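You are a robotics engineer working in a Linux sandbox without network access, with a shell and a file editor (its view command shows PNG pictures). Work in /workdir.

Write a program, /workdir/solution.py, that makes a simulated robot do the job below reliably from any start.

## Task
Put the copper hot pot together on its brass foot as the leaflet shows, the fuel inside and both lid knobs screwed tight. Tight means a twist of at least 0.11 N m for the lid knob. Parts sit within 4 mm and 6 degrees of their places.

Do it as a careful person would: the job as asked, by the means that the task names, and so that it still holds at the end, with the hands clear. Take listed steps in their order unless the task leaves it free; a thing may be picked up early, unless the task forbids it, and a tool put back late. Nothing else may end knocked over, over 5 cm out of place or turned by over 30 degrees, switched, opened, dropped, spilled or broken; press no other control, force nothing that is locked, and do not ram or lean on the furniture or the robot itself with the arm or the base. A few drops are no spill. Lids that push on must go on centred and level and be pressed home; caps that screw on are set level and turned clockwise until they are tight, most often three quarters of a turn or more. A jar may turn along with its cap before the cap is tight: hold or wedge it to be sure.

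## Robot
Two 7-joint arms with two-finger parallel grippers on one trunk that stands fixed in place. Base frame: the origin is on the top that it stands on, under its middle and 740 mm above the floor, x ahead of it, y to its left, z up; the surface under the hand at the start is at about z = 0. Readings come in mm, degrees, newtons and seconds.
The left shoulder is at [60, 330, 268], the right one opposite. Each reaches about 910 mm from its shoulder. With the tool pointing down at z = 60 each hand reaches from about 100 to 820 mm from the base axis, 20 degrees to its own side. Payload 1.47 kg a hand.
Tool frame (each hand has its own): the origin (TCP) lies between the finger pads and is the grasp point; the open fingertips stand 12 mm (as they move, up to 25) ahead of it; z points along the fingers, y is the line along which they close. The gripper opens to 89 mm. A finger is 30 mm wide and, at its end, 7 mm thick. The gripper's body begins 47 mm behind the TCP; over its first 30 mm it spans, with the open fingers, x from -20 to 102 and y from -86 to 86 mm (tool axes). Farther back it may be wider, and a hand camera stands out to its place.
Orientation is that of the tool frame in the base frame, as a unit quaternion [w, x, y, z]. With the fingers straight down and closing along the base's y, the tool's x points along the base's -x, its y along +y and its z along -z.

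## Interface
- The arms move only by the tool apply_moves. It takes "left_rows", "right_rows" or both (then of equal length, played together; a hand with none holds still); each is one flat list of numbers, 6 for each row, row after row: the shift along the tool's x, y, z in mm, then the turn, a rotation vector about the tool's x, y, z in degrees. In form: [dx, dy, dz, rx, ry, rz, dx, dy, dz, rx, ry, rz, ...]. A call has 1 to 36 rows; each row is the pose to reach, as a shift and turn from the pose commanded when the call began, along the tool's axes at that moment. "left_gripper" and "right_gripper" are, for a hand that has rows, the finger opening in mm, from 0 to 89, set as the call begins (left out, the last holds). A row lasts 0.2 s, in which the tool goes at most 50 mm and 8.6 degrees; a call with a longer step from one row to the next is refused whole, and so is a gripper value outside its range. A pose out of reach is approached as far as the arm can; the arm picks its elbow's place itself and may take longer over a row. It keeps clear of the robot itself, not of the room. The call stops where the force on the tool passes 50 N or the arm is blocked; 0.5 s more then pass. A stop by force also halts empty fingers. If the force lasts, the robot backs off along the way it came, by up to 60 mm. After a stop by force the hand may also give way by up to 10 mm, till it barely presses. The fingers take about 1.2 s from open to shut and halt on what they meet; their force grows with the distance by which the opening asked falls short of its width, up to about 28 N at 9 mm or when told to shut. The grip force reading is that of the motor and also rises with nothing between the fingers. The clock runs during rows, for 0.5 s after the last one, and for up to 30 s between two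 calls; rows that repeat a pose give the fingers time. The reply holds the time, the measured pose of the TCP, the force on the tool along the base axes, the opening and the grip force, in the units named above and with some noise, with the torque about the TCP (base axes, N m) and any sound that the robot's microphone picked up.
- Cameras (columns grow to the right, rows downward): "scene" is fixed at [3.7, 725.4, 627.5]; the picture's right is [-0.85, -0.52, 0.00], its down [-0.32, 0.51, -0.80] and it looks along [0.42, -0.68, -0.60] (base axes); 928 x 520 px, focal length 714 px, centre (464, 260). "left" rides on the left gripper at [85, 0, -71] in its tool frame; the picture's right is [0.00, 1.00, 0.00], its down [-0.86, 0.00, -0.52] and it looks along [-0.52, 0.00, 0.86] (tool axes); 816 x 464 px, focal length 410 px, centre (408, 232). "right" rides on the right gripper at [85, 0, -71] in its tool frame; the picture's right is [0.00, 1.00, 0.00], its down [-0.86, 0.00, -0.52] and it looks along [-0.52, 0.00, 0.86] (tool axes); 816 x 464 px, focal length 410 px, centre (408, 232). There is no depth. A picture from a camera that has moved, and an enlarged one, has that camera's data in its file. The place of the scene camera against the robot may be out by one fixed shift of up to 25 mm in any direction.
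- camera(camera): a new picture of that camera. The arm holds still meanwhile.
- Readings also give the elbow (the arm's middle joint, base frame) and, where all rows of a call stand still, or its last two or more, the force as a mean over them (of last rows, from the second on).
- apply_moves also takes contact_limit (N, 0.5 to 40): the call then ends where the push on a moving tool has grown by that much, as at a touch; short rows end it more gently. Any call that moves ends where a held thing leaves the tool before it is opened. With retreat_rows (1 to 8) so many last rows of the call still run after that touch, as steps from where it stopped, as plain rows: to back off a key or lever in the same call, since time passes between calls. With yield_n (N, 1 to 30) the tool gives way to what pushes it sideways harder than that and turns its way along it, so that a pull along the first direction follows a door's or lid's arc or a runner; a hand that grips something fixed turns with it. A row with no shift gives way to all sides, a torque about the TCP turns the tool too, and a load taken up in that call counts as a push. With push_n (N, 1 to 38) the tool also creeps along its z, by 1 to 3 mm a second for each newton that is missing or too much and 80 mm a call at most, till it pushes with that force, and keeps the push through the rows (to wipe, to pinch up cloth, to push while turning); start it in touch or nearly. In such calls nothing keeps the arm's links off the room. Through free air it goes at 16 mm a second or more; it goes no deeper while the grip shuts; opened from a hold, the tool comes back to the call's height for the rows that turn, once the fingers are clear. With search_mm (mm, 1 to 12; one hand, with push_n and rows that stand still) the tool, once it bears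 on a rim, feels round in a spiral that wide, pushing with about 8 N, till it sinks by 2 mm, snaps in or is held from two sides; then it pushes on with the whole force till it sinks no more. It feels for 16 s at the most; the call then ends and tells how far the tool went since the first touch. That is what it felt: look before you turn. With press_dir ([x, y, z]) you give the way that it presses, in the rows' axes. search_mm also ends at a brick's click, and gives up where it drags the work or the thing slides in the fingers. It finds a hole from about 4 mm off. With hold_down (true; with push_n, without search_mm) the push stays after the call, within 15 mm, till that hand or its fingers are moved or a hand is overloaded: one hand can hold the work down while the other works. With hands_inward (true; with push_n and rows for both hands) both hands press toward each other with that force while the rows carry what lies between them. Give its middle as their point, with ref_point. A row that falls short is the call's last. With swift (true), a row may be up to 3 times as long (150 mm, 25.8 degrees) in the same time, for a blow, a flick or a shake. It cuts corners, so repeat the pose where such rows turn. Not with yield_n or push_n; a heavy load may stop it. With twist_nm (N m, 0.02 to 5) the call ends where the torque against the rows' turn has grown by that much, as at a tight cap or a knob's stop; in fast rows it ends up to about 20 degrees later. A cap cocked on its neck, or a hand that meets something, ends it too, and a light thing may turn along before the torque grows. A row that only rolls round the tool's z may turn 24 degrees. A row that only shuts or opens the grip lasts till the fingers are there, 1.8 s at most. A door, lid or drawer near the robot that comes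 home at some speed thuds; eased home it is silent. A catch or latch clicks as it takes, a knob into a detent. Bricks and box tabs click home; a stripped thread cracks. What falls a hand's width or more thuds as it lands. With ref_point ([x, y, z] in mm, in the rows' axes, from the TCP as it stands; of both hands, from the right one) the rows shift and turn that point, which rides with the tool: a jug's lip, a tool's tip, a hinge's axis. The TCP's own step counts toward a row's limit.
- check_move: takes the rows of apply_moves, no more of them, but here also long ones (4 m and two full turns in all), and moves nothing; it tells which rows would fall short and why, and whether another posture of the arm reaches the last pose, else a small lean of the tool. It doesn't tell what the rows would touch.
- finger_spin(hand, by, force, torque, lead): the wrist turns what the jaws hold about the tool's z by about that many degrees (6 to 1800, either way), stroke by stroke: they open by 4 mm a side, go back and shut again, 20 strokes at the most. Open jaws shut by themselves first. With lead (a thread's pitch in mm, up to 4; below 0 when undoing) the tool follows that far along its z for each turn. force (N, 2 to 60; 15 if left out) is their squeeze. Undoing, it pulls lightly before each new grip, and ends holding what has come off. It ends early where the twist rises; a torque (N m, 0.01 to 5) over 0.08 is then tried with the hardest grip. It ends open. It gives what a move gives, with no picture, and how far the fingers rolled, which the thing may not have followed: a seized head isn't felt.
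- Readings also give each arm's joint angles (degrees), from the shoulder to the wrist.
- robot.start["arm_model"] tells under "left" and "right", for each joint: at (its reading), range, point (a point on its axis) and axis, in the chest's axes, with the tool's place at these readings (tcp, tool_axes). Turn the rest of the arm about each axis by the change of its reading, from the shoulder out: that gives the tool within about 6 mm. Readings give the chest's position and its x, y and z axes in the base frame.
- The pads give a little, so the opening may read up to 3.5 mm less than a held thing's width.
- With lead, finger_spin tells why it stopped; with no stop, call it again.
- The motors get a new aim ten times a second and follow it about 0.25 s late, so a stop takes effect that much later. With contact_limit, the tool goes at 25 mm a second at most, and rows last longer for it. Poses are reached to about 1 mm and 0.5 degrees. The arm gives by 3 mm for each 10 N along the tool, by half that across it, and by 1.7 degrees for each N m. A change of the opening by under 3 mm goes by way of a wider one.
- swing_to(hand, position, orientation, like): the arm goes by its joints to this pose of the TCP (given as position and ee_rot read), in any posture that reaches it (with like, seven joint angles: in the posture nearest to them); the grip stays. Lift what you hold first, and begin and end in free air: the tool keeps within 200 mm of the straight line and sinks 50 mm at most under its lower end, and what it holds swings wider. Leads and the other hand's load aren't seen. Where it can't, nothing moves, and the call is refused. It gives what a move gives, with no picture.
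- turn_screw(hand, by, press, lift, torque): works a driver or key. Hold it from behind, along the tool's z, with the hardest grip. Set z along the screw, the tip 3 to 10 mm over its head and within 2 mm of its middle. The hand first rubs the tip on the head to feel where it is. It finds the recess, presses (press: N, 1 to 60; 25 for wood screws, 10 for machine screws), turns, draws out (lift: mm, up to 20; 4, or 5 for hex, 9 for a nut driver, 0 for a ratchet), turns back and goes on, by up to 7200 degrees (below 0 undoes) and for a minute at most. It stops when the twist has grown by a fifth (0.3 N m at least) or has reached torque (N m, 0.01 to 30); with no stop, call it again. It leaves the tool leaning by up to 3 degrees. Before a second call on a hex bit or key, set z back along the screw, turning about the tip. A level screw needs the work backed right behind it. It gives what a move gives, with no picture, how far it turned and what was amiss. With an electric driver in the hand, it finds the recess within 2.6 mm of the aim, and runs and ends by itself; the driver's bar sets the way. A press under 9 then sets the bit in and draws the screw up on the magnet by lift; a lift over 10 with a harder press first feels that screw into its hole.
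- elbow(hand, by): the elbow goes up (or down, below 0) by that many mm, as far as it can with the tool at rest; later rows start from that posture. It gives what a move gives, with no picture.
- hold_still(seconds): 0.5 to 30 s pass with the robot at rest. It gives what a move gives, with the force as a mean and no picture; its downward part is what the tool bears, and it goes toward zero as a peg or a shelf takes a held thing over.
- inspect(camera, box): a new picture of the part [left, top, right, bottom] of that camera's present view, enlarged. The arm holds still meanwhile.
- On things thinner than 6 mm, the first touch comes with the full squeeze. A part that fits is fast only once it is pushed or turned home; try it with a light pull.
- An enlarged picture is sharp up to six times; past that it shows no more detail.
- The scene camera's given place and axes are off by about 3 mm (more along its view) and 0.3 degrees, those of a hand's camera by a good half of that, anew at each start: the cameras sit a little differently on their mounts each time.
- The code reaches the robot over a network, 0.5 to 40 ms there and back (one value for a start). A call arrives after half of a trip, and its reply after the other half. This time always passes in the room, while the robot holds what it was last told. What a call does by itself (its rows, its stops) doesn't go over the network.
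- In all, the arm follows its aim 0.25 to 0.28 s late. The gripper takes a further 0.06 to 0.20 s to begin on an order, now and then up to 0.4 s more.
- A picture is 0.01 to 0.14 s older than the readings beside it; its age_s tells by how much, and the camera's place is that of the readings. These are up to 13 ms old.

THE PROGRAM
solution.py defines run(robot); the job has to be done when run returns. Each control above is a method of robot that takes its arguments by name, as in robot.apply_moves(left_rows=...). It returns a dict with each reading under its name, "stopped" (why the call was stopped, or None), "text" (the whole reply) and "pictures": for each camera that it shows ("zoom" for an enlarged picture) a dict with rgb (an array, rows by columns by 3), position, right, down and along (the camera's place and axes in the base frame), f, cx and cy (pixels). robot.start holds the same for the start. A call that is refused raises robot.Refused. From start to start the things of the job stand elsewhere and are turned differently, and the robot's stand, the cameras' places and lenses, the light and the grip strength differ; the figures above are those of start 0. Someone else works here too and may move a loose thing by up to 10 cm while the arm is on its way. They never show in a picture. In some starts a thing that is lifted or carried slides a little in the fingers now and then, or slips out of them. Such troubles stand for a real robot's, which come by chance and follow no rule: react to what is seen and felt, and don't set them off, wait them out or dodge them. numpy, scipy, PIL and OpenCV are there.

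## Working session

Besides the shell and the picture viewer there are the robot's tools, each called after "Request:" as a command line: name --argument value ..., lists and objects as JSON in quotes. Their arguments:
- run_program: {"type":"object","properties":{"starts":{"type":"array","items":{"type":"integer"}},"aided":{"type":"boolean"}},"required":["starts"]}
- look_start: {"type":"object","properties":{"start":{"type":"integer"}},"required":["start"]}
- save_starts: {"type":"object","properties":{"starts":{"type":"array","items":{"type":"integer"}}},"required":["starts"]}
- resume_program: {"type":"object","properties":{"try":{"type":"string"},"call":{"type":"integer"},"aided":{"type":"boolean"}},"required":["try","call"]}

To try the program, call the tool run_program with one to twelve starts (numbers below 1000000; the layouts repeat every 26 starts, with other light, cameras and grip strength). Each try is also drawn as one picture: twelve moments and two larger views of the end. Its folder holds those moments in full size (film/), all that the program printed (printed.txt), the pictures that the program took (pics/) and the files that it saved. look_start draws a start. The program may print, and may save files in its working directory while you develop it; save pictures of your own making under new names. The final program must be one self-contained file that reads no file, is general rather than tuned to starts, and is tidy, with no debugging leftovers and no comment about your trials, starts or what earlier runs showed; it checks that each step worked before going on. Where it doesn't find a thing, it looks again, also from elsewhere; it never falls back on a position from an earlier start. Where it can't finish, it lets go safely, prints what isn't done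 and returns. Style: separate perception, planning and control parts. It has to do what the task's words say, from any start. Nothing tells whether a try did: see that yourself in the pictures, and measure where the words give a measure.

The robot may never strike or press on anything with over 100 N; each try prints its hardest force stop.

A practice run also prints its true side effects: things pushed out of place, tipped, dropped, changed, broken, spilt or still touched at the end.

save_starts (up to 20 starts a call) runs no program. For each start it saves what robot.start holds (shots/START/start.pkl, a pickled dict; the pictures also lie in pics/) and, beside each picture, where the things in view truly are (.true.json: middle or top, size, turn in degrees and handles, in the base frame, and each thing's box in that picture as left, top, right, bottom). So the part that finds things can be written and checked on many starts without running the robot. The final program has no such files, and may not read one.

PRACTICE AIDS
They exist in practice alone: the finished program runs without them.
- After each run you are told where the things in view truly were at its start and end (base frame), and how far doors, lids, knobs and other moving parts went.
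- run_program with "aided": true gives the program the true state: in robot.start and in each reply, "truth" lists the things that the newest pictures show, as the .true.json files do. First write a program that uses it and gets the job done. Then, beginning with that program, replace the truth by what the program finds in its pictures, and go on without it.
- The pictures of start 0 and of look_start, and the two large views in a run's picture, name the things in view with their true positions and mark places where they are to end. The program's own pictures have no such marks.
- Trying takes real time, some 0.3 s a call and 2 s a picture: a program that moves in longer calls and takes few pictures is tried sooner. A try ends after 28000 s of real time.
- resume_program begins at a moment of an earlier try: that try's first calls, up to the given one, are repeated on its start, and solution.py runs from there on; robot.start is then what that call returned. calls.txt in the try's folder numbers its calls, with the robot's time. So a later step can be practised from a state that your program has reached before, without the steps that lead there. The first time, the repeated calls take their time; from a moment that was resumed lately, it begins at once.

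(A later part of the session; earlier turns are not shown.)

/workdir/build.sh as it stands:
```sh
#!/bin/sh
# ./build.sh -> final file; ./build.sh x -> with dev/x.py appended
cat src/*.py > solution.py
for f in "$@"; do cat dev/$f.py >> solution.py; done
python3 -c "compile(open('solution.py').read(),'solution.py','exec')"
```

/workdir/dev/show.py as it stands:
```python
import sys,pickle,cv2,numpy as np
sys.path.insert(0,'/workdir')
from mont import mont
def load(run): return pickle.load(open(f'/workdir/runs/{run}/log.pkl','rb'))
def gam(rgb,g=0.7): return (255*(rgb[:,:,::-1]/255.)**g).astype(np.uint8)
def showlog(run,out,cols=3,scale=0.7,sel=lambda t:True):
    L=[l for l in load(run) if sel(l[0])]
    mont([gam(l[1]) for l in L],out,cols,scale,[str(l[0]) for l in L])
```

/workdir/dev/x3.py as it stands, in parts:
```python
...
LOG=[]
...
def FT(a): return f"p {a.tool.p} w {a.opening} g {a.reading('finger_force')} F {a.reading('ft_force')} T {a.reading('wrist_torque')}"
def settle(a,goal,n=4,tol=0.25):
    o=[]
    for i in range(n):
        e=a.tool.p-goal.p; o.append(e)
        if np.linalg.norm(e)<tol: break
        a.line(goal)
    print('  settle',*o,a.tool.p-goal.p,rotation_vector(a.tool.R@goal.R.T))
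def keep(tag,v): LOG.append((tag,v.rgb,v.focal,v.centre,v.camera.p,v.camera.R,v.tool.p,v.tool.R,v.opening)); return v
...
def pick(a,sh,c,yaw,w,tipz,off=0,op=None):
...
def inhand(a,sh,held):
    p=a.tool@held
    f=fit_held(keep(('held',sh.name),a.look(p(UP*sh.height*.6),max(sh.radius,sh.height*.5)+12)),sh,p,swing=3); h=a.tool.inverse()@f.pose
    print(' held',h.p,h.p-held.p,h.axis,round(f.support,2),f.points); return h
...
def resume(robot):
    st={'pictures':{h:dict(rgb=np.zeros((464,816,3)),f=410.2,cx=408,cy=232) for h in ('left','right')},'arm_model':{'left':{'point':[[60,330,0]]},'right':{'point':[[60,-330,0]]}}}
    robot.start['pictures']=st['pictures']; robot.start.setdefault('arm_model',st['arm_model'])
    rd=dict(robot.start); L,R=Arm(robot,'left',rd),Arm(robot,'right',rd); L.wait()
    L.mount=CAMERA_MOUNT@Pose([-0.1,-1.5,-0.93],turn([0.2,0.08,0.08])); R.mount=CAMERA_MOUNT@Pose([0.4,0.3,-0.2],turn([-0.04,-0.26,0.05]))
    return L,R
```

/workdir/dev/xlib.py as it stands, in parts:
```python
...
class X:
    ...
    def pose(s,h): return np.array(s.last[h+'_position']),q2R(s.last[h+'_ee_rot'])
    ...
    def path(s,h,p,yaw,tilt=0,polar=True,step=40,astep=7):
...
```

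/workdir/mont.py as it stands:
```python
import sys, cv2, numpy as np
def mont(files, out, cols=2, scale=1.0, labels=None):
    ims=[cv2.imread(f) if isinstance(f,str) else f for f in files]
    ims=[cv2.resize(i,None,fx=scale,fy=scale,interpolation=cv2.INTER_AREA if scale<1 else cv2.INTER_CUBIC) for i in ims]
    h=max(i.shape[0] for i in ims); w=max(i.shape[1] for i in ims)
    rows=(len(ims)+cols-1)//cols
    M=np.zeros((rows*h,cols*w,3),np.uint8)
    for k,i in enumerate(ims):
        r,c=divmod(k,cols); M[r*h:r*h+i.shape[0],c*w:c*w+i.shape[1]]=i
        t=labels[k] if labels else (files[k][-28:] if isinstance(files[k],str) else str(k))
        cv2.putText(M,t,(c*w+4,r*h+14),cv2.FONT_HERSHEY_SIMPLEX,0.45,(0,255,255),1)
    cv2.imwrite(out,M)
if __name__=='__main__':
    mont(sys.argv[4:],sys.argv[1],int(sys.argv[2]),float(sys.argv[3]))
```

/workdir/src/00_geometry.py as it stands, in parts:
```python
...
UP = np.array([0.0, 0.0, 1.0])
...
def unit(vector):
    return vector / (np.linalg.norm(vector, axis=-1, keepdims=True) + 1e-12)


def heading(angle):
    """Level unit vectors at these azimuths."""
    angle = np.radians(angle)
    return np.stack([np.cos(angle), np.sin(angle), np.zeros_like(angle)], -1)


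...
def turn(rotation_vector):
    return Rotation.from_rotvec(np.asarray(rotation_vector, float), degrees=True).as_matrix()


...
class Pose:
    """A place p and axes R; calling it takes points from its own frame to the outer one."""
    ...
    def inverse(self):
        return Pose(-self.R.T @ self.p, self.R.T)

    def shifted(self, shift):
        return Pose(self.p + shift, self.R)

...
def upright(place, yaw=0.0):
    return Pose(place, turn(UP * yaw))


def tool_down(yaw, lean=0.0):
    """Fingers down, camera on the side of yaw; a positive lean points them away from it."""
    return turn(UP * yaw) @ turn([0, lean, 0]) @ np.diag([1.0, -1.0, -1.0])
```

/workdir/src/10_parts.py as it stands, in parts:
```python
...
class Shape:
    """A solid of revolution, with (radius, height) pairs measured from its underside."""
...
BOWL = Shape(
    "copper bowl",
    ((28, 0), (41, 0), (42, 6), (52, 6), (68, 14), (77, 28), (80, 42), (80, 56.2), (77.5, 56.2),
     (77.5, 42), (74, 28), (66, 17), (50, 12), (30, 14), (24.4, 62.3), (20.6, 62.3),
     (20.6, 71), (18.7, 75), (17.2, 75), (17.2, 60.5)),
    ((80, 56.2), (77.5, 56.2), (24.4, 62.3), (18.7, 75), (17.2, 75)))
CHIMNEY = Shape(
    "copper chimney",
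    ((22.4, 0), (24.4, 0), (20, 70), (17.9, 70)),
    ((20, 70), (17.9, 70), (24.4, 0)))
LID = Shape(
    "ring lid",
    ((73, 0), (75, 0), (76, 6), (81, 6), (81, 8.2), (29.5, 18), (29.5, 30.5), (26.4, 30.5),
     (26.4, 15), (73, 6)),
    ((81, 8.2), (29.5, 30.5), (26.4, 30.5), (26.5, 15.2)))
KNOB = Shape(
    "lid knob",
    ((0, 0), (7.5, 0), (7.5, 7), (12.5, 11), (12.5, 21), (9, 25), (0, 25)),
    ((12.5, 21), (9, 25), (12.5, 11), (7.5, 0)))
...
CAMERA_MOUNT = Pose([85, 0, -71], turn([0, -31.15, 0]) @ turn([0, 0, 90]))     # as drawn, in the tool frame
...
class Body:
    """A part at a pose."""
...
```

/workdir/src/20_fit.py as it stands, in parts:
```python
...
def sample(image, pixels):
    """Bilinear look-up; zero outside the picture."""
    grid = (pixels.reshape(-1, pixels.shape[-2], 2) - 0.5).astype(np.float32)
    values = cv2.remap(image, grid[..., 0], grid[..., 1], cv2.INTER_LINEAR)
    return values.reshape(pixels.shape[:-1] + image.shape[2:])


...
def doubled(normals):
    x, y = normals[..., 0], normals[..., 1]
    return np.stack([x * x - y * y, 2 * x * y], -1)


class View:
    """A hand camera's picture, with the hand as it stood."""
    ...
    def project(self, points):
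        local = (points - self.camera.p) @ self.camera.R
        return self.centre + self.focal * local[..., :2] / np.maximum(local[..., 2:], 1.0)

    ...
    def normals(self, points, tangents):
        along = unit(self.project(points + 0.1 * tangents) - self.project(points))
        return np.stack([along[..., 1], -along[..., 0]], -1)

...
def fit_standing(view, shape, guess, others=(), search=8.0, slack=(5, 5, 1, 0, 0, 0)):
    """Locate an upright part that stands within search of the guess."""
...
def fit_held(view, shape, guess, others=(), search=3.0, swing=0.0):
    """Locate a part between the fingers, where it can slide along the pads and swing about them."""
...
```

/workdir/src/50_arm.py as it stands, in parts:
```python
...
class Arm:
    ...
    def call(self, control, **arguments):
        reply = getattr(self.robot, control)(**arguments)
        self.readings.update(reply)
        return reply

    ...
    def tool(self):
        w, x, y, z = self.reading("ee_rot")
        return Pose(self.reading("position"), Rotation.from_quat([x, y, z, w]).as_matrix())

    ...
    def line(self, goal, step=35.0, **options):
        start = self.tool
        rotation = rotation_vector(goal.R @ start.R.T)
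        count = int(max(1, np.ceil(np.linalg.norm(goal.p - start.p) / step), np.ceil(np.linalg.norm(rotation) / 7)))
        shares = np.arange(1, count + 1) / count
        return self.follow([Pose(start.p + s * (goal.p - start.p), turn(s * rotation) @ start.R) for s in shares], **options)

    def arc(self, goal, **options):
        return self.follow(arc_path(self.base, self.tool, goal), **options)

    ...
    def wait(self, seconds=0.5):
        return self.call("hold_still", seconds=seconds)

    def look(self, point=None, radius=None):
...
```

Request:
resume_program --try "007_start4" --call 165 --aided true

```text
start 4: the program ran to its end; ended at 338 s after 102 calls; force stops 0; side effects: none; picture: runs/009_start4/film.png
truly, at the start (base frame, mm): brass foot middle [222.0, 51.0, 7.0], turned 161.0 degrees; fuel cup middle [387.0, 238.0, 11.0], turned 6.0 degrees; fuel tablet middle [488.0, -118.0, 9.0], turned 90.0 degrees; vented stand middle [461.0, 337.0, 29.0], turned 89.0 degrees; copper bowl middle [226.0, 259.0, 38.0], turned 14.0 degrees; copper chimney middle [385.0, 103.0, 35.0], turned -5.0 degrees; ring lid middle [327.0, -240.0, 16.0], turned -59.0 degrees; brass damper middle [370.0, -13.0, 16.0], turned -4.0 degrees; lid knob middle [551.0, -204.0, 13.0], turned -3.0 degrees; lid knob middle [435.0, 34.0, 13.0], turned -34.0 degrees; copper pot leaflet middle [629.0, 84.0, 133.0], turned -88.0 degrees; slotted divider middle [346.0, -386.0, 37.0], turned 0.0 degrees; slotted divider middle [346.0, -421.0, 37.0], turned 0.0 degrees; slotted divider middle [346.0, -456.0, 37.0], turned 0.0 degrees; divider rack middle [346.0, -439.0, 14.0], turned -90.0 degrees; slotted divider middle [346.0, -491.0, 37.0],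 turned 0.0 degrees
truly, at the end (base frame, mm): brass foot middle [222.0, 51.0, 7.0], turned 161.0 degrees; fuel tablet middle [474.0, -31.0, 9.0], turned 93.0 degrees; copper bowl middle [222.0, 51.0, 94.0], turned -86.0 degrees; copper chimney middle [222.0, 50.0, 153.0], turned -5.0 degrees; ring lid middle [222.0, 52.0, 122.0], turned -86.0 degrees; brass damper middle [370.0, -13.0, 16.0], turned -4.0 degrees; lid knob middle [551.0, -204.0, 13.0], turned -3.0 degrees; lid knob middle [435.0, 34.0, 13.0], turned -34.0 degrees; bitter melon ring middle [302.0, 508.0, 13.0], turned 124.0 degrees; bitter melon ring middle [375.0, 508.0, 13.0], turned 141.0 degrees; pierced corn round middle [302.0, 582.0, 17.0], turned 124.0 degrees; pierced corn round middle [375.0, 582.0, 17.0], turned 141.0 degrees; bitter melon ring middle [229.0, 508.0, 13.0], turned 107.0 degrees; food tray middle [266.0, 545.0, 6.0], turned -90.0 degrees; pierced corn round middle [229.0, 582.0, 17.0], turned 107.0 degrees; bitter melon ring middle [156.0, 508.0, 13.0], turned 90.0 degrees
, 25.0, 25.0], 'yaw': -3.0, 'tilt': 0, 'foot_top_z': [0.0, 25.0]}, {'name': 'lid knob', 'centre': [435.0, 34.0, 13.0], 'size': [25.0, 25.0, 25.0], 'yaw': -34.0, 'tilt': 0, 'foot_top_z': [0.0, 25.0]}, {'name': 'slotted divider', 'centre': [346.0, -491.0, 37.0], 'size': [225.0, 2.0, 54.0], 'yaw': 0.0, 'tilt': 180, 'foot_top_z': [10.0, 64.0]}, {'name': 'slotted divider', 'centre': [346.0, -456.0, 37.0], 'size': [225.0, 2.0, 54.0], 'yaw': 0.0, 'tilt': 0, 'foot_top_z': [10.0, 64.0]}, {'name': 'slotted divider', 'centre': [346.0, -421.0, 37.0], 'size': [225.0, 2.0, 54.0], 'yaw': 0.0, 'tilt': 180, 'foot_top_z': [10.0, 64.0]}, {'name': 'slotted divider', 'centre': [346.0, -386.0, 37.0], 'size': [225.0, 2.0, 54.0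], 'yaw': 0.0, 'tilt': 0, 'foot_top_z': [10.0, 64.0]}, {'name': 'food tray', 'centre': [266.0, 545.0, 6.0], 'size': [150.0, 300.0, 11.0], 'yaw': -90.0, 'tilt': 0, 'foot_top_z': [0.0, 11.0]}, {'name': 'divider rack', 'centre': [346.0, -439.0, 14.0], 'size': [125.0, 170.0, 28.0], 'yaw': -90.0, 'tilt': 0, 'foot_top_z': [0.0, 28.0]}], 'pictures': {}}
ring lid [ 327.42 -240.01    0.92] 0.9815384615384616
  settle [-1.42 -2.79  1.81] [ 0.18 -0.19 -1.09] [0.28 1.01 0.31] [ 0.25 -0.05 -0.04]
None
  settle [-0.82  0.51  0.41] [ 0.38  0.41 -0.69] [0.18 0.41 0.51] [-0.82 -0.49  0.21] [ 0.98  0.61 -0.69] [-0.25  0.05 -0.04]
 before p [ 328.2 -239.5   40.5] w 74.8 g 0.0 F [0.5, 0.5, 0.0] T [-0.02, 0.03, 0.01]
 gripped p [ 328.6 -239.9   40.9] w 59.6 g 27.8 F [-1.6, -0.2, 2.0] T [-0.12, -0.01, -0.03]
 lifted p [ 328.1 -240.4   81.7] w 59.6 g 27.2 F [-0.1, -0.8, -1.8] T [0.06, 0.03, -0.04]
 held [-0.71  0.14 39.84] [ 0.36  0.65 -1.06] [ 0. -0. -1.] 0.93 301
 held [-0.64  0.11 39.82] [ 0.06 -0.02 -0.01] [ 0. -0. -1.] 0.96 301
  settle [-0.01  1.28  1.07] [-0.21 -0.22 -0.13] [-0.01 -0.22  0.37] [ 0.09 -1.42  0.57] [ 0.19 -0.02 -1.03] [-0.05  0.18  0.01]
 hover p [222.4  51.3 235.3] w 59.6 g 27.3 F [0.3, 0.5, -2.8] T [0.0, 0.03, 0.01]
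stopped in row 7 (right hand): the force on the tool changed by as much as was asked; the commanded pose now lies on the row's line, as far along as the tool got
 down [0.26 0.48 1.28] p [222.5  51.5 147.3] w 59.6 g 27.8 F [0.2, 1.2, -1.9] T [-0.01, 0.04, 0.01]
  p [222.5  51.7 147.5] w 59.6 g 27.4 F [0.0, -0.4, -1.4] T [-0.02, 0.03, 0.04]
 placed [222.25  51.81 107.11] 0.232251065778886 0.6430769230769231 [{'name': 'ring lid', 'centre': [222.0, 52.0, 122.0], 'size': [162.0, 162.0, 31.0], 'yaw': -86.0, 'tilt': 0, 'foot_top_z': [106.0, 137.0]}]
```

```bash
cd /workdir; head -34 runs/009_start4/printed.txt | cut -c1-900 ; python3 -c "
import sys; sys.path.insert(0,'dev')
from show import *
showlog('009_start4','v/a.png',2,0.9,lambda t:t[0]!='pre')"
```

```text
[[ 0.    1.    0.  ]
 [-0.86  0.   -0.52]
 [-0.52  0.    0.86]]
zero [0. 0. 0.] [0. 0. 0.]
zero [0. 0. 0.] [0. 0. 0.]
zero [0. 0. 0.] [0. 0. 0.]
tiny [-0.16  1.98  0.09] [-0.17  1.84  0.1 ]
tiny [-0.37  1.84  0.1 ] [-0.37  1.84  0.1 ]
tiny [-0.14  1.94 -0.61] [-0.23  1.74 -0.3 ]
tiny [-0.43  1.74 -0.3 ] [-0.43  1.74 -0.4 ]
z2 [-0.16  1.58 -1.  ] [-0.22  1.65 -1.1 ]
z2 [ 0.61  2.22 -0.91] [ 0.55  2.3  -1.01]
z2 [ 0.71  2.43 -1.01] [ 0.58  2.59 -1.01]
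z2 [ 0.7   2.3  -0.91] [ 0.63  2.37 -1.01]
z10 [0.71 1.54 0.29] [0.66 1.76 0.19]
z10 [ 0.44  1.82 -0.51] [ 0.38  1.9  -0.31]
z10 [-0.11  1.9  -1.01] [-0.04  1.96 -1.01]
z10 [ 1.37  1.95 -0.41] [ 1.3   1.89 -0.21]
z10 still [ 1.09  1.86 -0.61] [ 1.16  1.78 -0.61]
z10 still [ 0.13  2.35 -0.41] [ 0.13  2.35 -0.41]
z10 still [ 0.4   2.06 -1.41] [ 0.4   2.06 -1.41]
z10 still [0.44 1.83 0.09] [0.44 1.83 0.09]
z10 contact [-0.34  1.71 -0.4 ] [-0.33  1.85 -0.61]
z10 contact [ 0.81  2.   -1.01] [ 0.81  2.   -0.81]
z10 contact [ 0.42  1.57 -1.41] [ 0.44  1.71 -1.41]
z10 contact [-0.18  2.09 -0.81] [-0.18  2.09 -0.61]
x60 still2 [0.54 1.37 0.02] [0.46 1.3  0.12]
x60 still2 [ 2.47  0.78 -0.71] [ 2.47  0.78 -0.71]
x60 still2 [ 2.22  1.07 -1.18] [ 2.08  1.08 -1.18]
x60 still2 [ 0.52  1.11 -0.  ] [ 0.67  1.24 -0.  ]
{'stopped': None, 'text': 'left hand would fall short: row 3, 4 (row 3: the arm is stretched; short by 75.0 mm and 0.0 degrees; no clear posture reaches the last pose from here)', 'left hand would fall short': 'row 3, 4 (row 3: the arm is stretched; short by 75.0 mm and 0.0 degrees; no clear posture reaches the last pose from here)', 'truth': [{'name': 'brass foot', 'centre': [222.0, 51.0, 7.0], 'size': [146.0, 146.0, 14.0], 'yaw': 161.0, 'tilt': 0, 'foot_top_z': [0.0, 14.0]}, {'name': 'fuel cup', 'centre': [222.0, 51.0, 17.0], 'size': [52.0, 52.0, 22.0], 'yaw': -23.0, 'tilt': 0, 'foot_top_z': [6.0, 28.0]}, {'name': 'fuel tablet', 'centre': [474.0, -31.0, 9.0], 'size': [39.0, 39.0, 18.0], 'yaw': 93.0, 'tilt': 0, 'foot_top_z': [0.0, 18.0]}, {'name': 'vented stand', 'centre': [221.0, 52.0, 35.0], 'size': [92.0, 92.0, 58.0], 'yaw': -32.0, 'tilt': 0, 'foot_top_z': [6.0, 64.0]}, {'name': 'cop
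ring lid [ 327.42 -240.01    0.92] 0.9815384615384616
  settle [-1.42 -2.79  1.81] [ 0.18 -0.19 -1.09] [0.28 1.01 0.31] [ 0.25 -0.05 -0.04]
None
```

View /workdir/v/a.png

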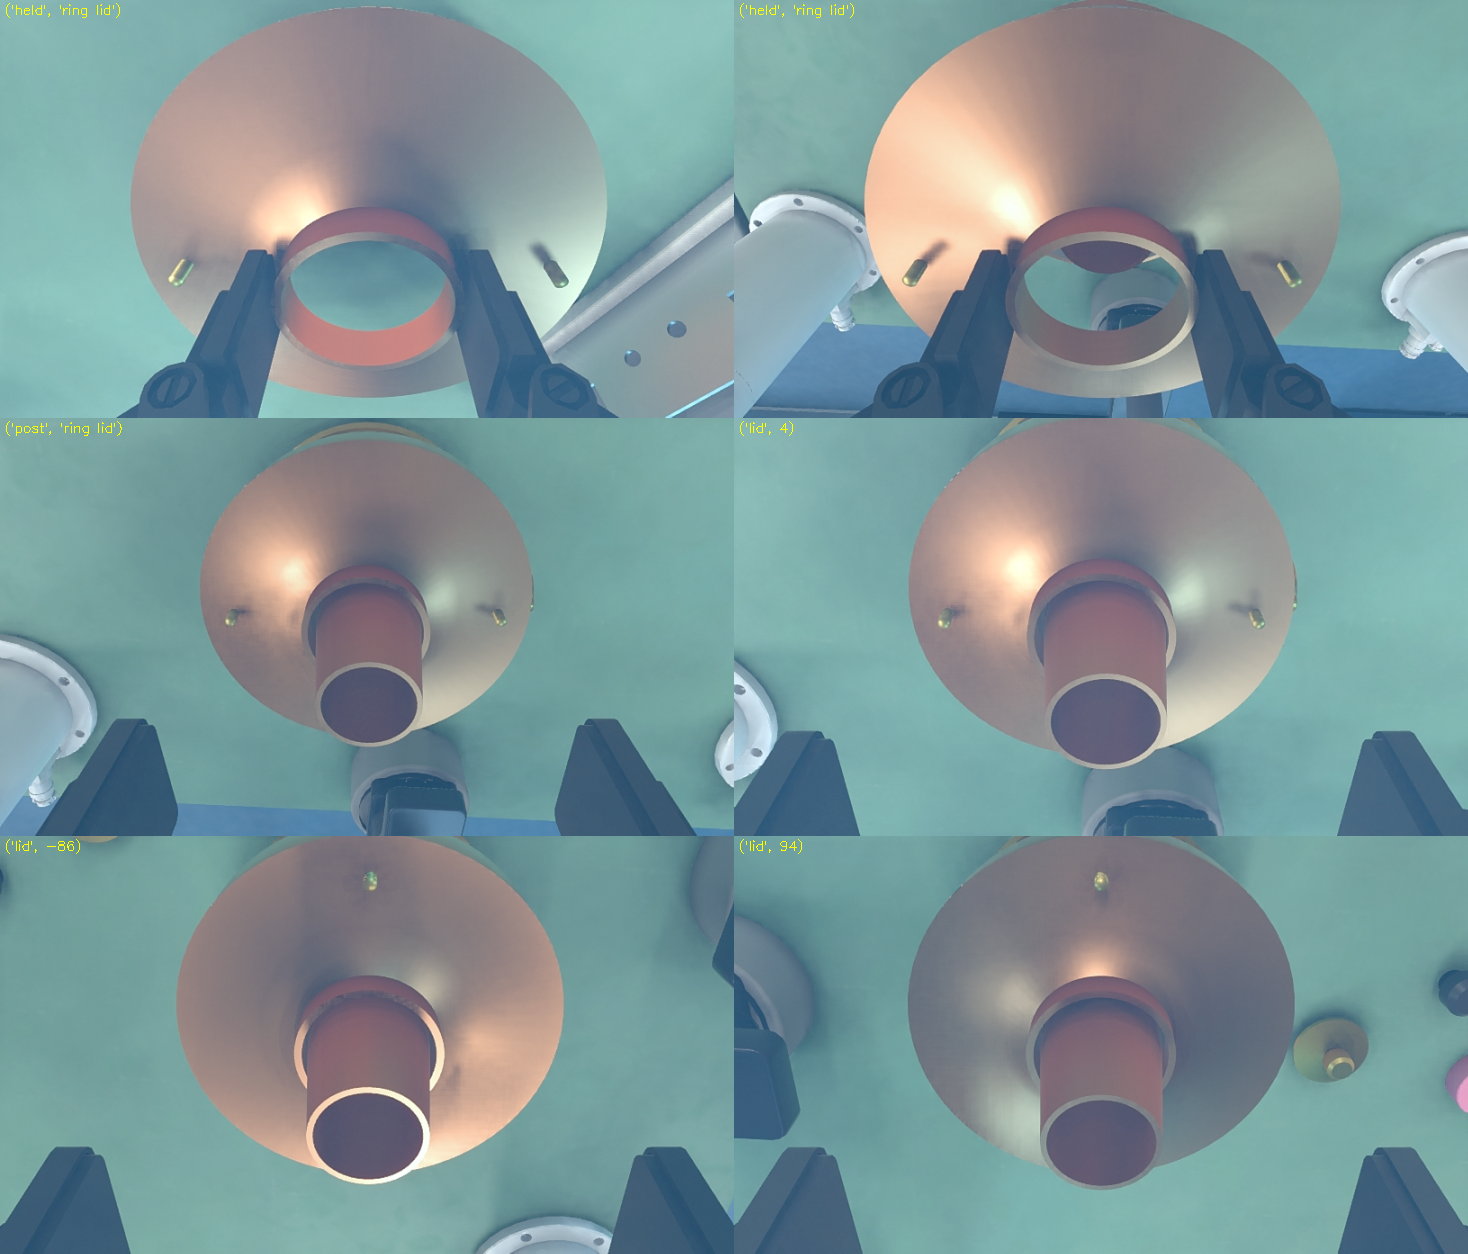

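```bash
cd /workdir; python3 - <<'E'
s=open('src/10_parts.py').read()
a=s.index('LID = Shape('); b=s.index('KNOB = Shape')
s=s[:a]+'''LID = Shape(
    "ring lid",
    ((73, 0), (75, 0), (76, 6), (81, 6), (81, 9), (29.5, 19), (29.5, 31.3), (26.4, 31.3),
     (26.4, 16), (73, 6)),
    ((81, 9), (29.5, 31.3), (26.4, 31.3), (26.5, 16)))
'''+s[b:]
open('src/10_parts.py','w').write(s)
E
cat > dev/env.py <<'E'
import sys,time,glob,pickle; sys.path.insert(0,'/workdir/dev')
from show import load,gam,mont
for f in sorted(glob.glob('/workdir/src/*.py')): exec(compile(open(f).read(),f,'exec'))
np.set_printoptions(precision=2,suppress=True,linewidth=160)
def toview(l):
    tag,rgb,f,c,cp,cR,tp,tR,w=l[:9]; tool=Pose(tp,tR)
    return View(dict(rgb=rgb,f=f,cx=c[0],cy=c[1]),tool.inverse()@Pose(cp,cR),tool,w)
def overlay(v,pts,k=1,col=(0,255,255),im=None,r=14):
    if im is None: im=cv2.resize(gam(v.rgb),None,fx=k,fy=k,interpolation=cv2.INTER_CUBIC)
    for u in v.project(np.asarray(pts).reshape(-1,3)):
        if abs(u).max()<5000: cv2.circle(im,tuple(int(x) for x in np.round((u*k-0.5)*16)),r,col,-1,cv2.LINE_AA,4)
    return im
def crop(im,v,p,k,half):
    u=(v.project(p)*k).astype(int); im=cv2.copyMakeBorder(im,2*half,2*half,2*half,2*half,cv2.BORDER_CONSTANT); u+=2*half
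    return im[u[1]-half:u[1]+half,u[0]-half:u[0]+half]
E
cat > dev/t3.py <<'E'
exec(open('/workdir/dev/env.py').read())
L=load('009_start4'); ims=[]
for l in L[1:]:
    v=toview(l)
    if l[0][0]=='held': f=fit_held(v,LID,v.tool@Pose([-0.7,0,41],np.diag([1,-1,-1.])))
    else: f=fit_standing(v,LID,upright([222,52,106.2]),[Body(CHIMNEY,upright([222,51,118.3]))])
    print(l[0],f.pose.p,f.support)
    yaw=-59 if l is L[1] else -86
    for s in (0,180):
        c=f.pose.p+62*heading(yaw+s); side=unit(np.cross(UP,v.camera.p-c))
        pts=[c+UP*z+side*d for z in (12,16,20,24) for d in (-2.5,0,2.5)]
        ims.append(crop(overlay(v,pts,5,r=24),v,c+18*UP,5,130))
mont(ims,'v/a.png',6,1)
ims=[]
for l in load('007_start4'):
    if l[0][1]!='copper bowl': continue
    v=toview(l)
    f=fit_standing(v,BOWL,upright([226,259,0] if l[0][0]=='pre' else [221.7,52,56])) if l[0][0]!='held' else fit_held(v,BOWL,v.tool@Pose([-0.7,0,88],np.diag([1,-1,-1.])))
    yaw=14 if f.pose.p[1]>200 else -86
    c=f.pose.p+83*heading(yaw)+36*UP; a=np.radians(np.arange(0,360,20))[:,None]
    pts=c+13*(np.cos(a)*heading(yaw+90)+np.sin(a)*UP)
    ims.append(crop(overlay(v,pts,3,r=24),v,c,3,200))
Lx=load('005_start4')
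for l in Lx:
    if l['tag'][0]=='bowl' and l['tag'][2]=='zoom' and l['tag'][1]!=-28:
        v=View(l['pic'],CAMERA_MOUNT@Pose([-0.1,-1.5,-0.93],turn([0.2,0.08,0.08])),Pose(*l['pose']['left']),89); f=fit_standing(v,BOWL,upright([226,259,0])); yaw=14
        c=f.pose.p+83*heading(yaw)+36*UP; pts=c+13*(np.cos(a)*heading(yaw+90)+np.sin(a)*UP)
        ims.append(crop(overlay(v,pts,3,r=24),v,c,3,200))
mont(ims+[cv2.imread('v/a.png')[:260,:400]],'v/b.png',4,1)
cv2.imwrite('v/a.png',np.vstack([np.pad(cv2.imread('v/a.png'),((0,0),(0,40),(0,0))),cv2.imread('v/b.png')]))
E
python3 dev/t3.py
```

```text
('held', 'ring lid') [ 327.53 -240.79   41.07] 0.956953642384106
('held', 'ring lid') [221.48  52.43 196.49] 0.9470198675496688
('post', 'ring lid') [222.36  51.81 106.45] 0.9155555555555556
('lid', 4) [221.9   51.81 106.02] 0.9174311926605505
('lid', -86) [221.49  51.48 106.33] 0.8940092165898618
('lid', 94) [222.08  51.73 106.2 ] 0.9170506912442397
```

View /workdir/v/a.png

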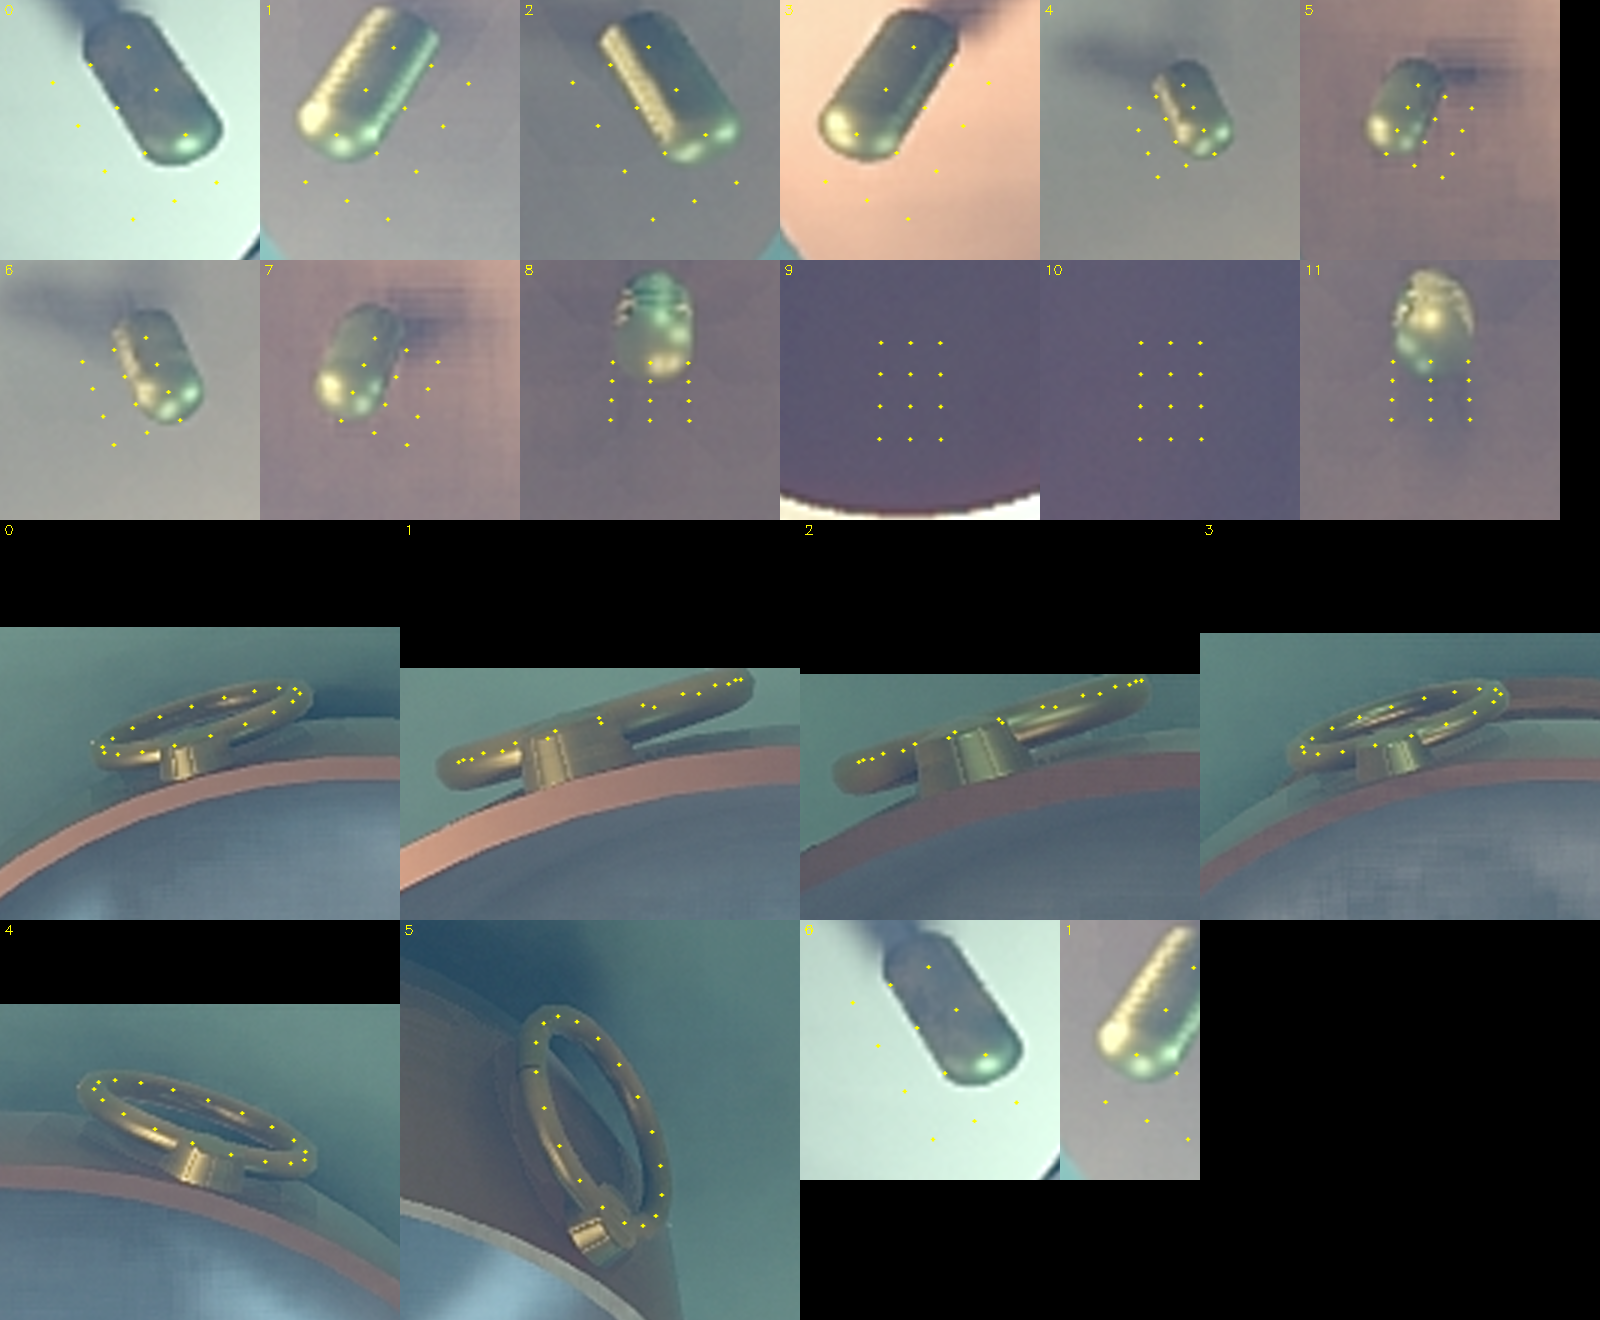

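```bash
cd /workdir; cat > dev/t4.py <<'E'
exec(open('/workdir/dev/env.py').read())
from scipy.optimize import minimize
L=load('009_start4'); D=[]
for l in L[1:]:
    v=toview(l)
    if l[0][0]=='held': f=fit_held(v,LID,v.tool@Pose([-0.7,0,41],np.diag([1,-1,-1.])))
    else: f=fit_standing(v,LID,upright([222,52,106.2]),[Body(CHIMNEY,upright([222,51,118.3]))])
    D.append((v,f.pose,-59 if l is L[1] else -86))
def outline(v,pose,yaw,r,rho,top):
    c=pose.p+r*heading(yaw); side=unit(np.cross(UP,v.camera.p-c)); away=np.cross(UP,side)
    P=[c+UP*z+side*d for z in np.linspace(13,top-1,8) for d in (-rho,rho)]; T=[UP]*16
    for a in np.radians([-40,-20,0,20,40]):
        P.append(c+UP*top+(rho-0.7)*(away*np.cos(a)+side*np.sin(a))); T.append(side*np.cos(a)-away*np.sin(a))
    return np.array(P),np.array(T)
def sc(x):
    t=0
    for k,(v,pose,yaw) in enumerate(D):
        best=-9
        for dy in np.arange(-1,1.01,0.1):
            s=0
            for h in (0,180):
                P,T=outline(v,pose,yaw+h+dy,*x); s+=(sample(v.directions,v.project(P)[None])[0]*doubled(v.normals(P,T))).sum(1).mean()
            best=max(best,s)
        t+=best
    return -t
R=sorted((sc((r,rho,top)),r,rho,top) for r in (65,65.5,66,66.5,67) for rho in (2.3,2.5) for top in (21,22,23))
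print(np.array(R[:4]))
x=minimize(sc,R[0][1:],method='Nelder-Mead',options=dict(maxfev=60)).x; print(x)
ims=[]
for v,pose,yaw in D[:5]:
    for h in (0,180):
        P,T=outline(v,pose,yaw+h,*x); ims.append(crop(overlay(v,P,5,r=24),v,P.mean(0),5,130))
mont(ims[:9],'v/a.png',5,1)
E
python3 dev/t4.py
cat > dev/x5.py <<'E'
def run(robot):
    L,R=resume(robot)
    lid=np.array([221.9,51.7,106.2])
    h=pick(R,KNOB,np.array([551,-204,0.]),-60,25,10)
    stud=lid+66*heading(-86)
    R.line(R.tool.shifted(UP*240)); R.arc(Pose([*stud[:2],300],tool_down(-86)))
    def goal(held,z):
        Rr=tool_down(-86); return Pose(stud+UP*z-Rr@held.p,Rr)
    R.line(goal(h,32)); R.wait(); h=inhand(R,KNOB,h); settle(R,goal(h,27),6,0.4); R.wait(1); print(FT(R))
    r=R.call('apply_moves',right_rows=[0.]*6*8,push_n=3); print(r['stopped'],(R.tool@h).p-stud,FT(R)); print(r['text'].split('\n')[-3:])
    inhand(R,KNOB,h)
    r=R.call('finger_spin',hand='right',by=360,torque=0.16,lead=0.8); print(r['text']); print((R.tool@h).p-stud)
    keep(('spun',1),R.look(stud+UP*22,35))
    pickle.dump(LOG,open('log.pkl','wb'))
E
./build.sh x3 x5; tail -2 runs/009_start4/calls.txt
```

```text
[[-6.44 65.    2.5  21.  ]
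 [-5.72 65.    2.3  21.  ]
 [-5.65 65.5   2.5  21.  ]
 [-5.47 65.    2.5  22.  ]]
[65.06  2.79 18.98]
266 338.1 s hold_still
267 338.1 s inspect
```

View /workdir/v/a.png

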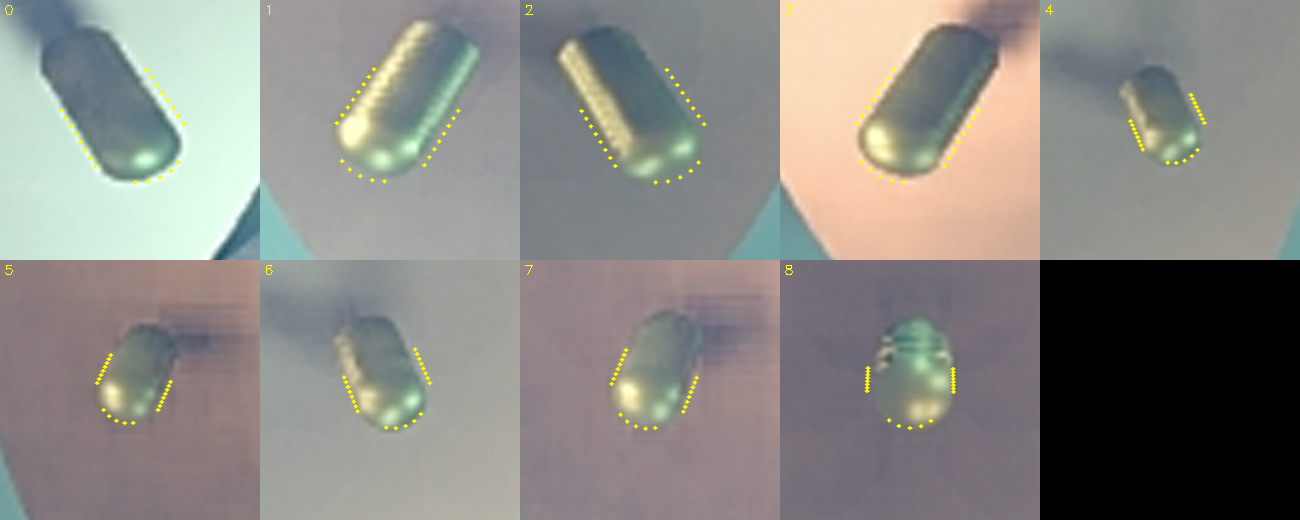

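```bash
cd /workdir; sed -i 's/lid+66\*/lid+65*/; s/goal(h,27)/goal(h,24)/' dev/x5.py; ./build.sh x3 x5
```

```text
(no output)
```

Request:
resume_program --try "009_start4" --call 266 --aided true

```text
start 4: the program ran to its end; ended at 400 s after 33 calls; force stops 0; side effects: cp knob0 is still touched; picture: runs/010_start4/film.png
truly, at the start (base frame, mm): brass foot middle [222.0, 51.0, 7.0], turned 161.0 degrees; fuel cup middle [387.0, 238.0, 11.0], turned 6.0 degrees; fuel tablet middle [488.0, -118.0, 9.0], turned 90.0 degrees; vented stand middle [461.0, 337.0, 29.0], turned 89.0 degrees; copper bowl middle [226.0, 259.0, 38.0], turned 14.0 degrees; copper chimney middle [385.0, 103.0, 35.0], turned -5.0 degrees; ring lid middle [327.0, -240.0, 16.0], turned -59.0 degrees; brass damper middle [370.0, -13.0, 16.0], turned -4.0 degrees; lid knob middle [551.0, -204.0, 13.0], turned -3.0 degrees; lid knob middle [435.0, 34.0, 13.0], turned -34.0 degrees; copper pot leaflet middle [629.0, 84.0, 133.0], turned -88.0 degrees; slotted divider middle [346.0, -386.0, 37.0], turned 0.0 degrees; slotted divider middle [346.0, -421.0, 37.0], turned 0.0 degrees; slotted divider middle [346.0, -456.0, 37.0], turned 0.0 degrees; divider rack middle [346.0, -439.0, 14.0], turned -90.0 degrees; slotted divider middle [346.0, -491.0, 37.0], turned 0.0 degrees
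truly, at the end (base frame, mm): brass foot middle [222.0, 51.0, 7.0], turned 161.0 degrees; fuel cup middle [222.0, 51.0, 17.0], turned -23.0 degrees; fuel tablet middle [474.0, -31.0, 9.0], turned 93.0 degrees; copper bowl middle [221.0, 51.0, 94.0], turned -87.0 degrees; copper chimney middle [221.0, 52.0, 153.0], turned -16.0 degrees; ring lid middle [222.0, 51.0, 122.0], turned -88.0 degrees; lid knob middle [224.0, -14.0, 130.0], turned -85.0 degrees; lid knob middle [435.0, 34.0, 13.0], turned -34.0 degrees; bitter melon ring middle [302.0, 508.0, 13.0], turned 124.0 degrees; bitter melon ring middle [375.0, 508.0, 13.0], turned 141.0 degrees; pierced corn round middle [302.0, 582.0, 17.0], turned 124.0 degrees; pierced corn round middle [375.0, 582.0, 17.0], turned 141.0 degrees; bitter melon ring middle [229.0, 508.0, 13.0], turned 107.0 degrees; food tray middle [266.0, 545.0, 6.0], turned -90.0 degrees; pierced corn round middle [229.0, 582.0, 17.0], turned 107.0 degrees; bitter melon ring middle [156.0, 508.0, 13.0], turned 90.0 degrees
lid knob [ 551.06 -204.03   -0.18] 0.937007874015748
  settle [ 0.44  1.33 -0.9 ] [ 0.44 -0.67  0.3 ] [ 0.44 -0.57  0.2 ] [0.37 0.18 0.25]
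None
  settle [-0.56  0.13  0.4 ] [-0.76  0.23  0.3 ] [ 0.14 -0.17  0.1 ] [ 0.14 -0.17  0.1 ] [ 0.3  -0.17 -0.16]
 before p [ 551.2 -204.1   35.1] w 41.3 g 0.1 F [-1.0, 0.7, -0.5] T [0.0, 0.02, -0.01]
 gripped p [ 551.2 -204.1   35.1] w 24.2 g 27.7 F [0.3, -0.2, 1.3] T [0.0, 0.01, 0.02]
 lifted p [ 550.9 -204.7   75.2] w 24.2 g 27.6 F [-0.4, -0.1, -0.5] T [0.01, -0.02, 0.04]
 held [ 0.78  0.16 34.41] [ 0.87  0.01 -0.69] [-0.02 -0.   -1.  ] 0.9 115
 held [ 0.74  0.19 34.42] [-0.03  0.03  0.01] [-0.02 -0.   -1.  ] 0.94 115
  settle [-0.67  0.09  7.98] [ 0.93 -0.71 -0.02] [ 1.03 -0.01 -0.42] [-0.07  0.19  0.48] [-1.07  0.29 -0.72] [ 1.03 -0.11  0.98] [-0.77 -0.01 -0.12] [ 0.17 -0.16 -0.35]
p [226.2 -12.2 164.6] w 24.2 g 27.8 F [0.6, 0.3, -0.4] T [-0.01, 0.01, -0.01]
None [-0.47  0.49 18.18] p [226.1 -11.9 158.8] w 24.2 g 28.2 F [0.0, -1.6, 3.2] T [-0.03, 0.05, 0.0]
["right joints allow a turn about the tool's z of: [70.0, -360.0]", 'chest position: [0.1, 0.1, 267.9]', 'chest axes: [[1.0, 0.0, 0.0], [0.0, 1.0, 0.0], [0.0, 0.0, 1.0]]']
 held [ 0.68  0.2  34.49] [-0.06  0.01  0.07] [-0.02 -0.   -1.  ] 0.93 115
time: 399.6
left_position: [331.5, 521.3, 320.6]
left_ee_rot: [-0.001, 0.941, 0.339, -0.001]
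left_ft_force: [-0.4, 0.9, 0.3]
left_mean force: [0.1, -0.09, -0.02]
left_wrist_torque: [0.02, -0.01, 0.02]
left_grip_width: 88.8
left_finger_force: 0.1
left_joint angles: [44.6, -57.7, -48.0, 124.9, -39.4, 99.3, 46.3]
left_elbow: [-74.3, 518.4, 452.1]
right_position: [226.8, -12.7, 166.8]
right_ee_rot: [-0.001, 0.943, 0.332, 0.002]
right_ft_force: [0.8, -0.8, 0.7]
right_mean force: [-0.34, 0.02, 0.73]
right_wrist_torque: [-0.01, 0.03, 0.01]
right_grip_width: 0.1
right_finger_force: 22.9
right_joint angles: [34.8, -19.1, 26.7, 144.9, 10.6, 52.6, 14.9]
right_elbow: [2.9, -340.6, 559.6]
chest position: [0.1, 0.1, 267.9]
chest axes: [[1.0, 0.0, 0.0], [0.0, 1.0, 0.0], [0.0, 0.0, 1.0]]
fingers rolled: 50.0
strokes: 1
stopped: the grip shut on nothing
[ 1.17  0.87 26.19]
```

```bash
cd /workdir; tail -6 runs/010_start4/calls.txt; ls runs/010_start4/film; python3 -c "
import sys; sys.path.insert(0,'dev')
from show import *
showlog('010_start4','v/a.png',2,0.8,lambda t:t[0]!='pre')"
```

```text
294 372.1 s apply_moves
295 373.6 s hold_still
296 375.8 s apply_moves
297 375.8 s inspect
298 399.6 s finger_spin
299 399.6 s inspect
00_210s.png
01_222s.png
02_234s.png
03_248s.png
04_262s.png
05_276s.png
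06_306s.png
07_324s.png
08_345s.png
09_365s.png
10_400s.png
11_400s.png
```

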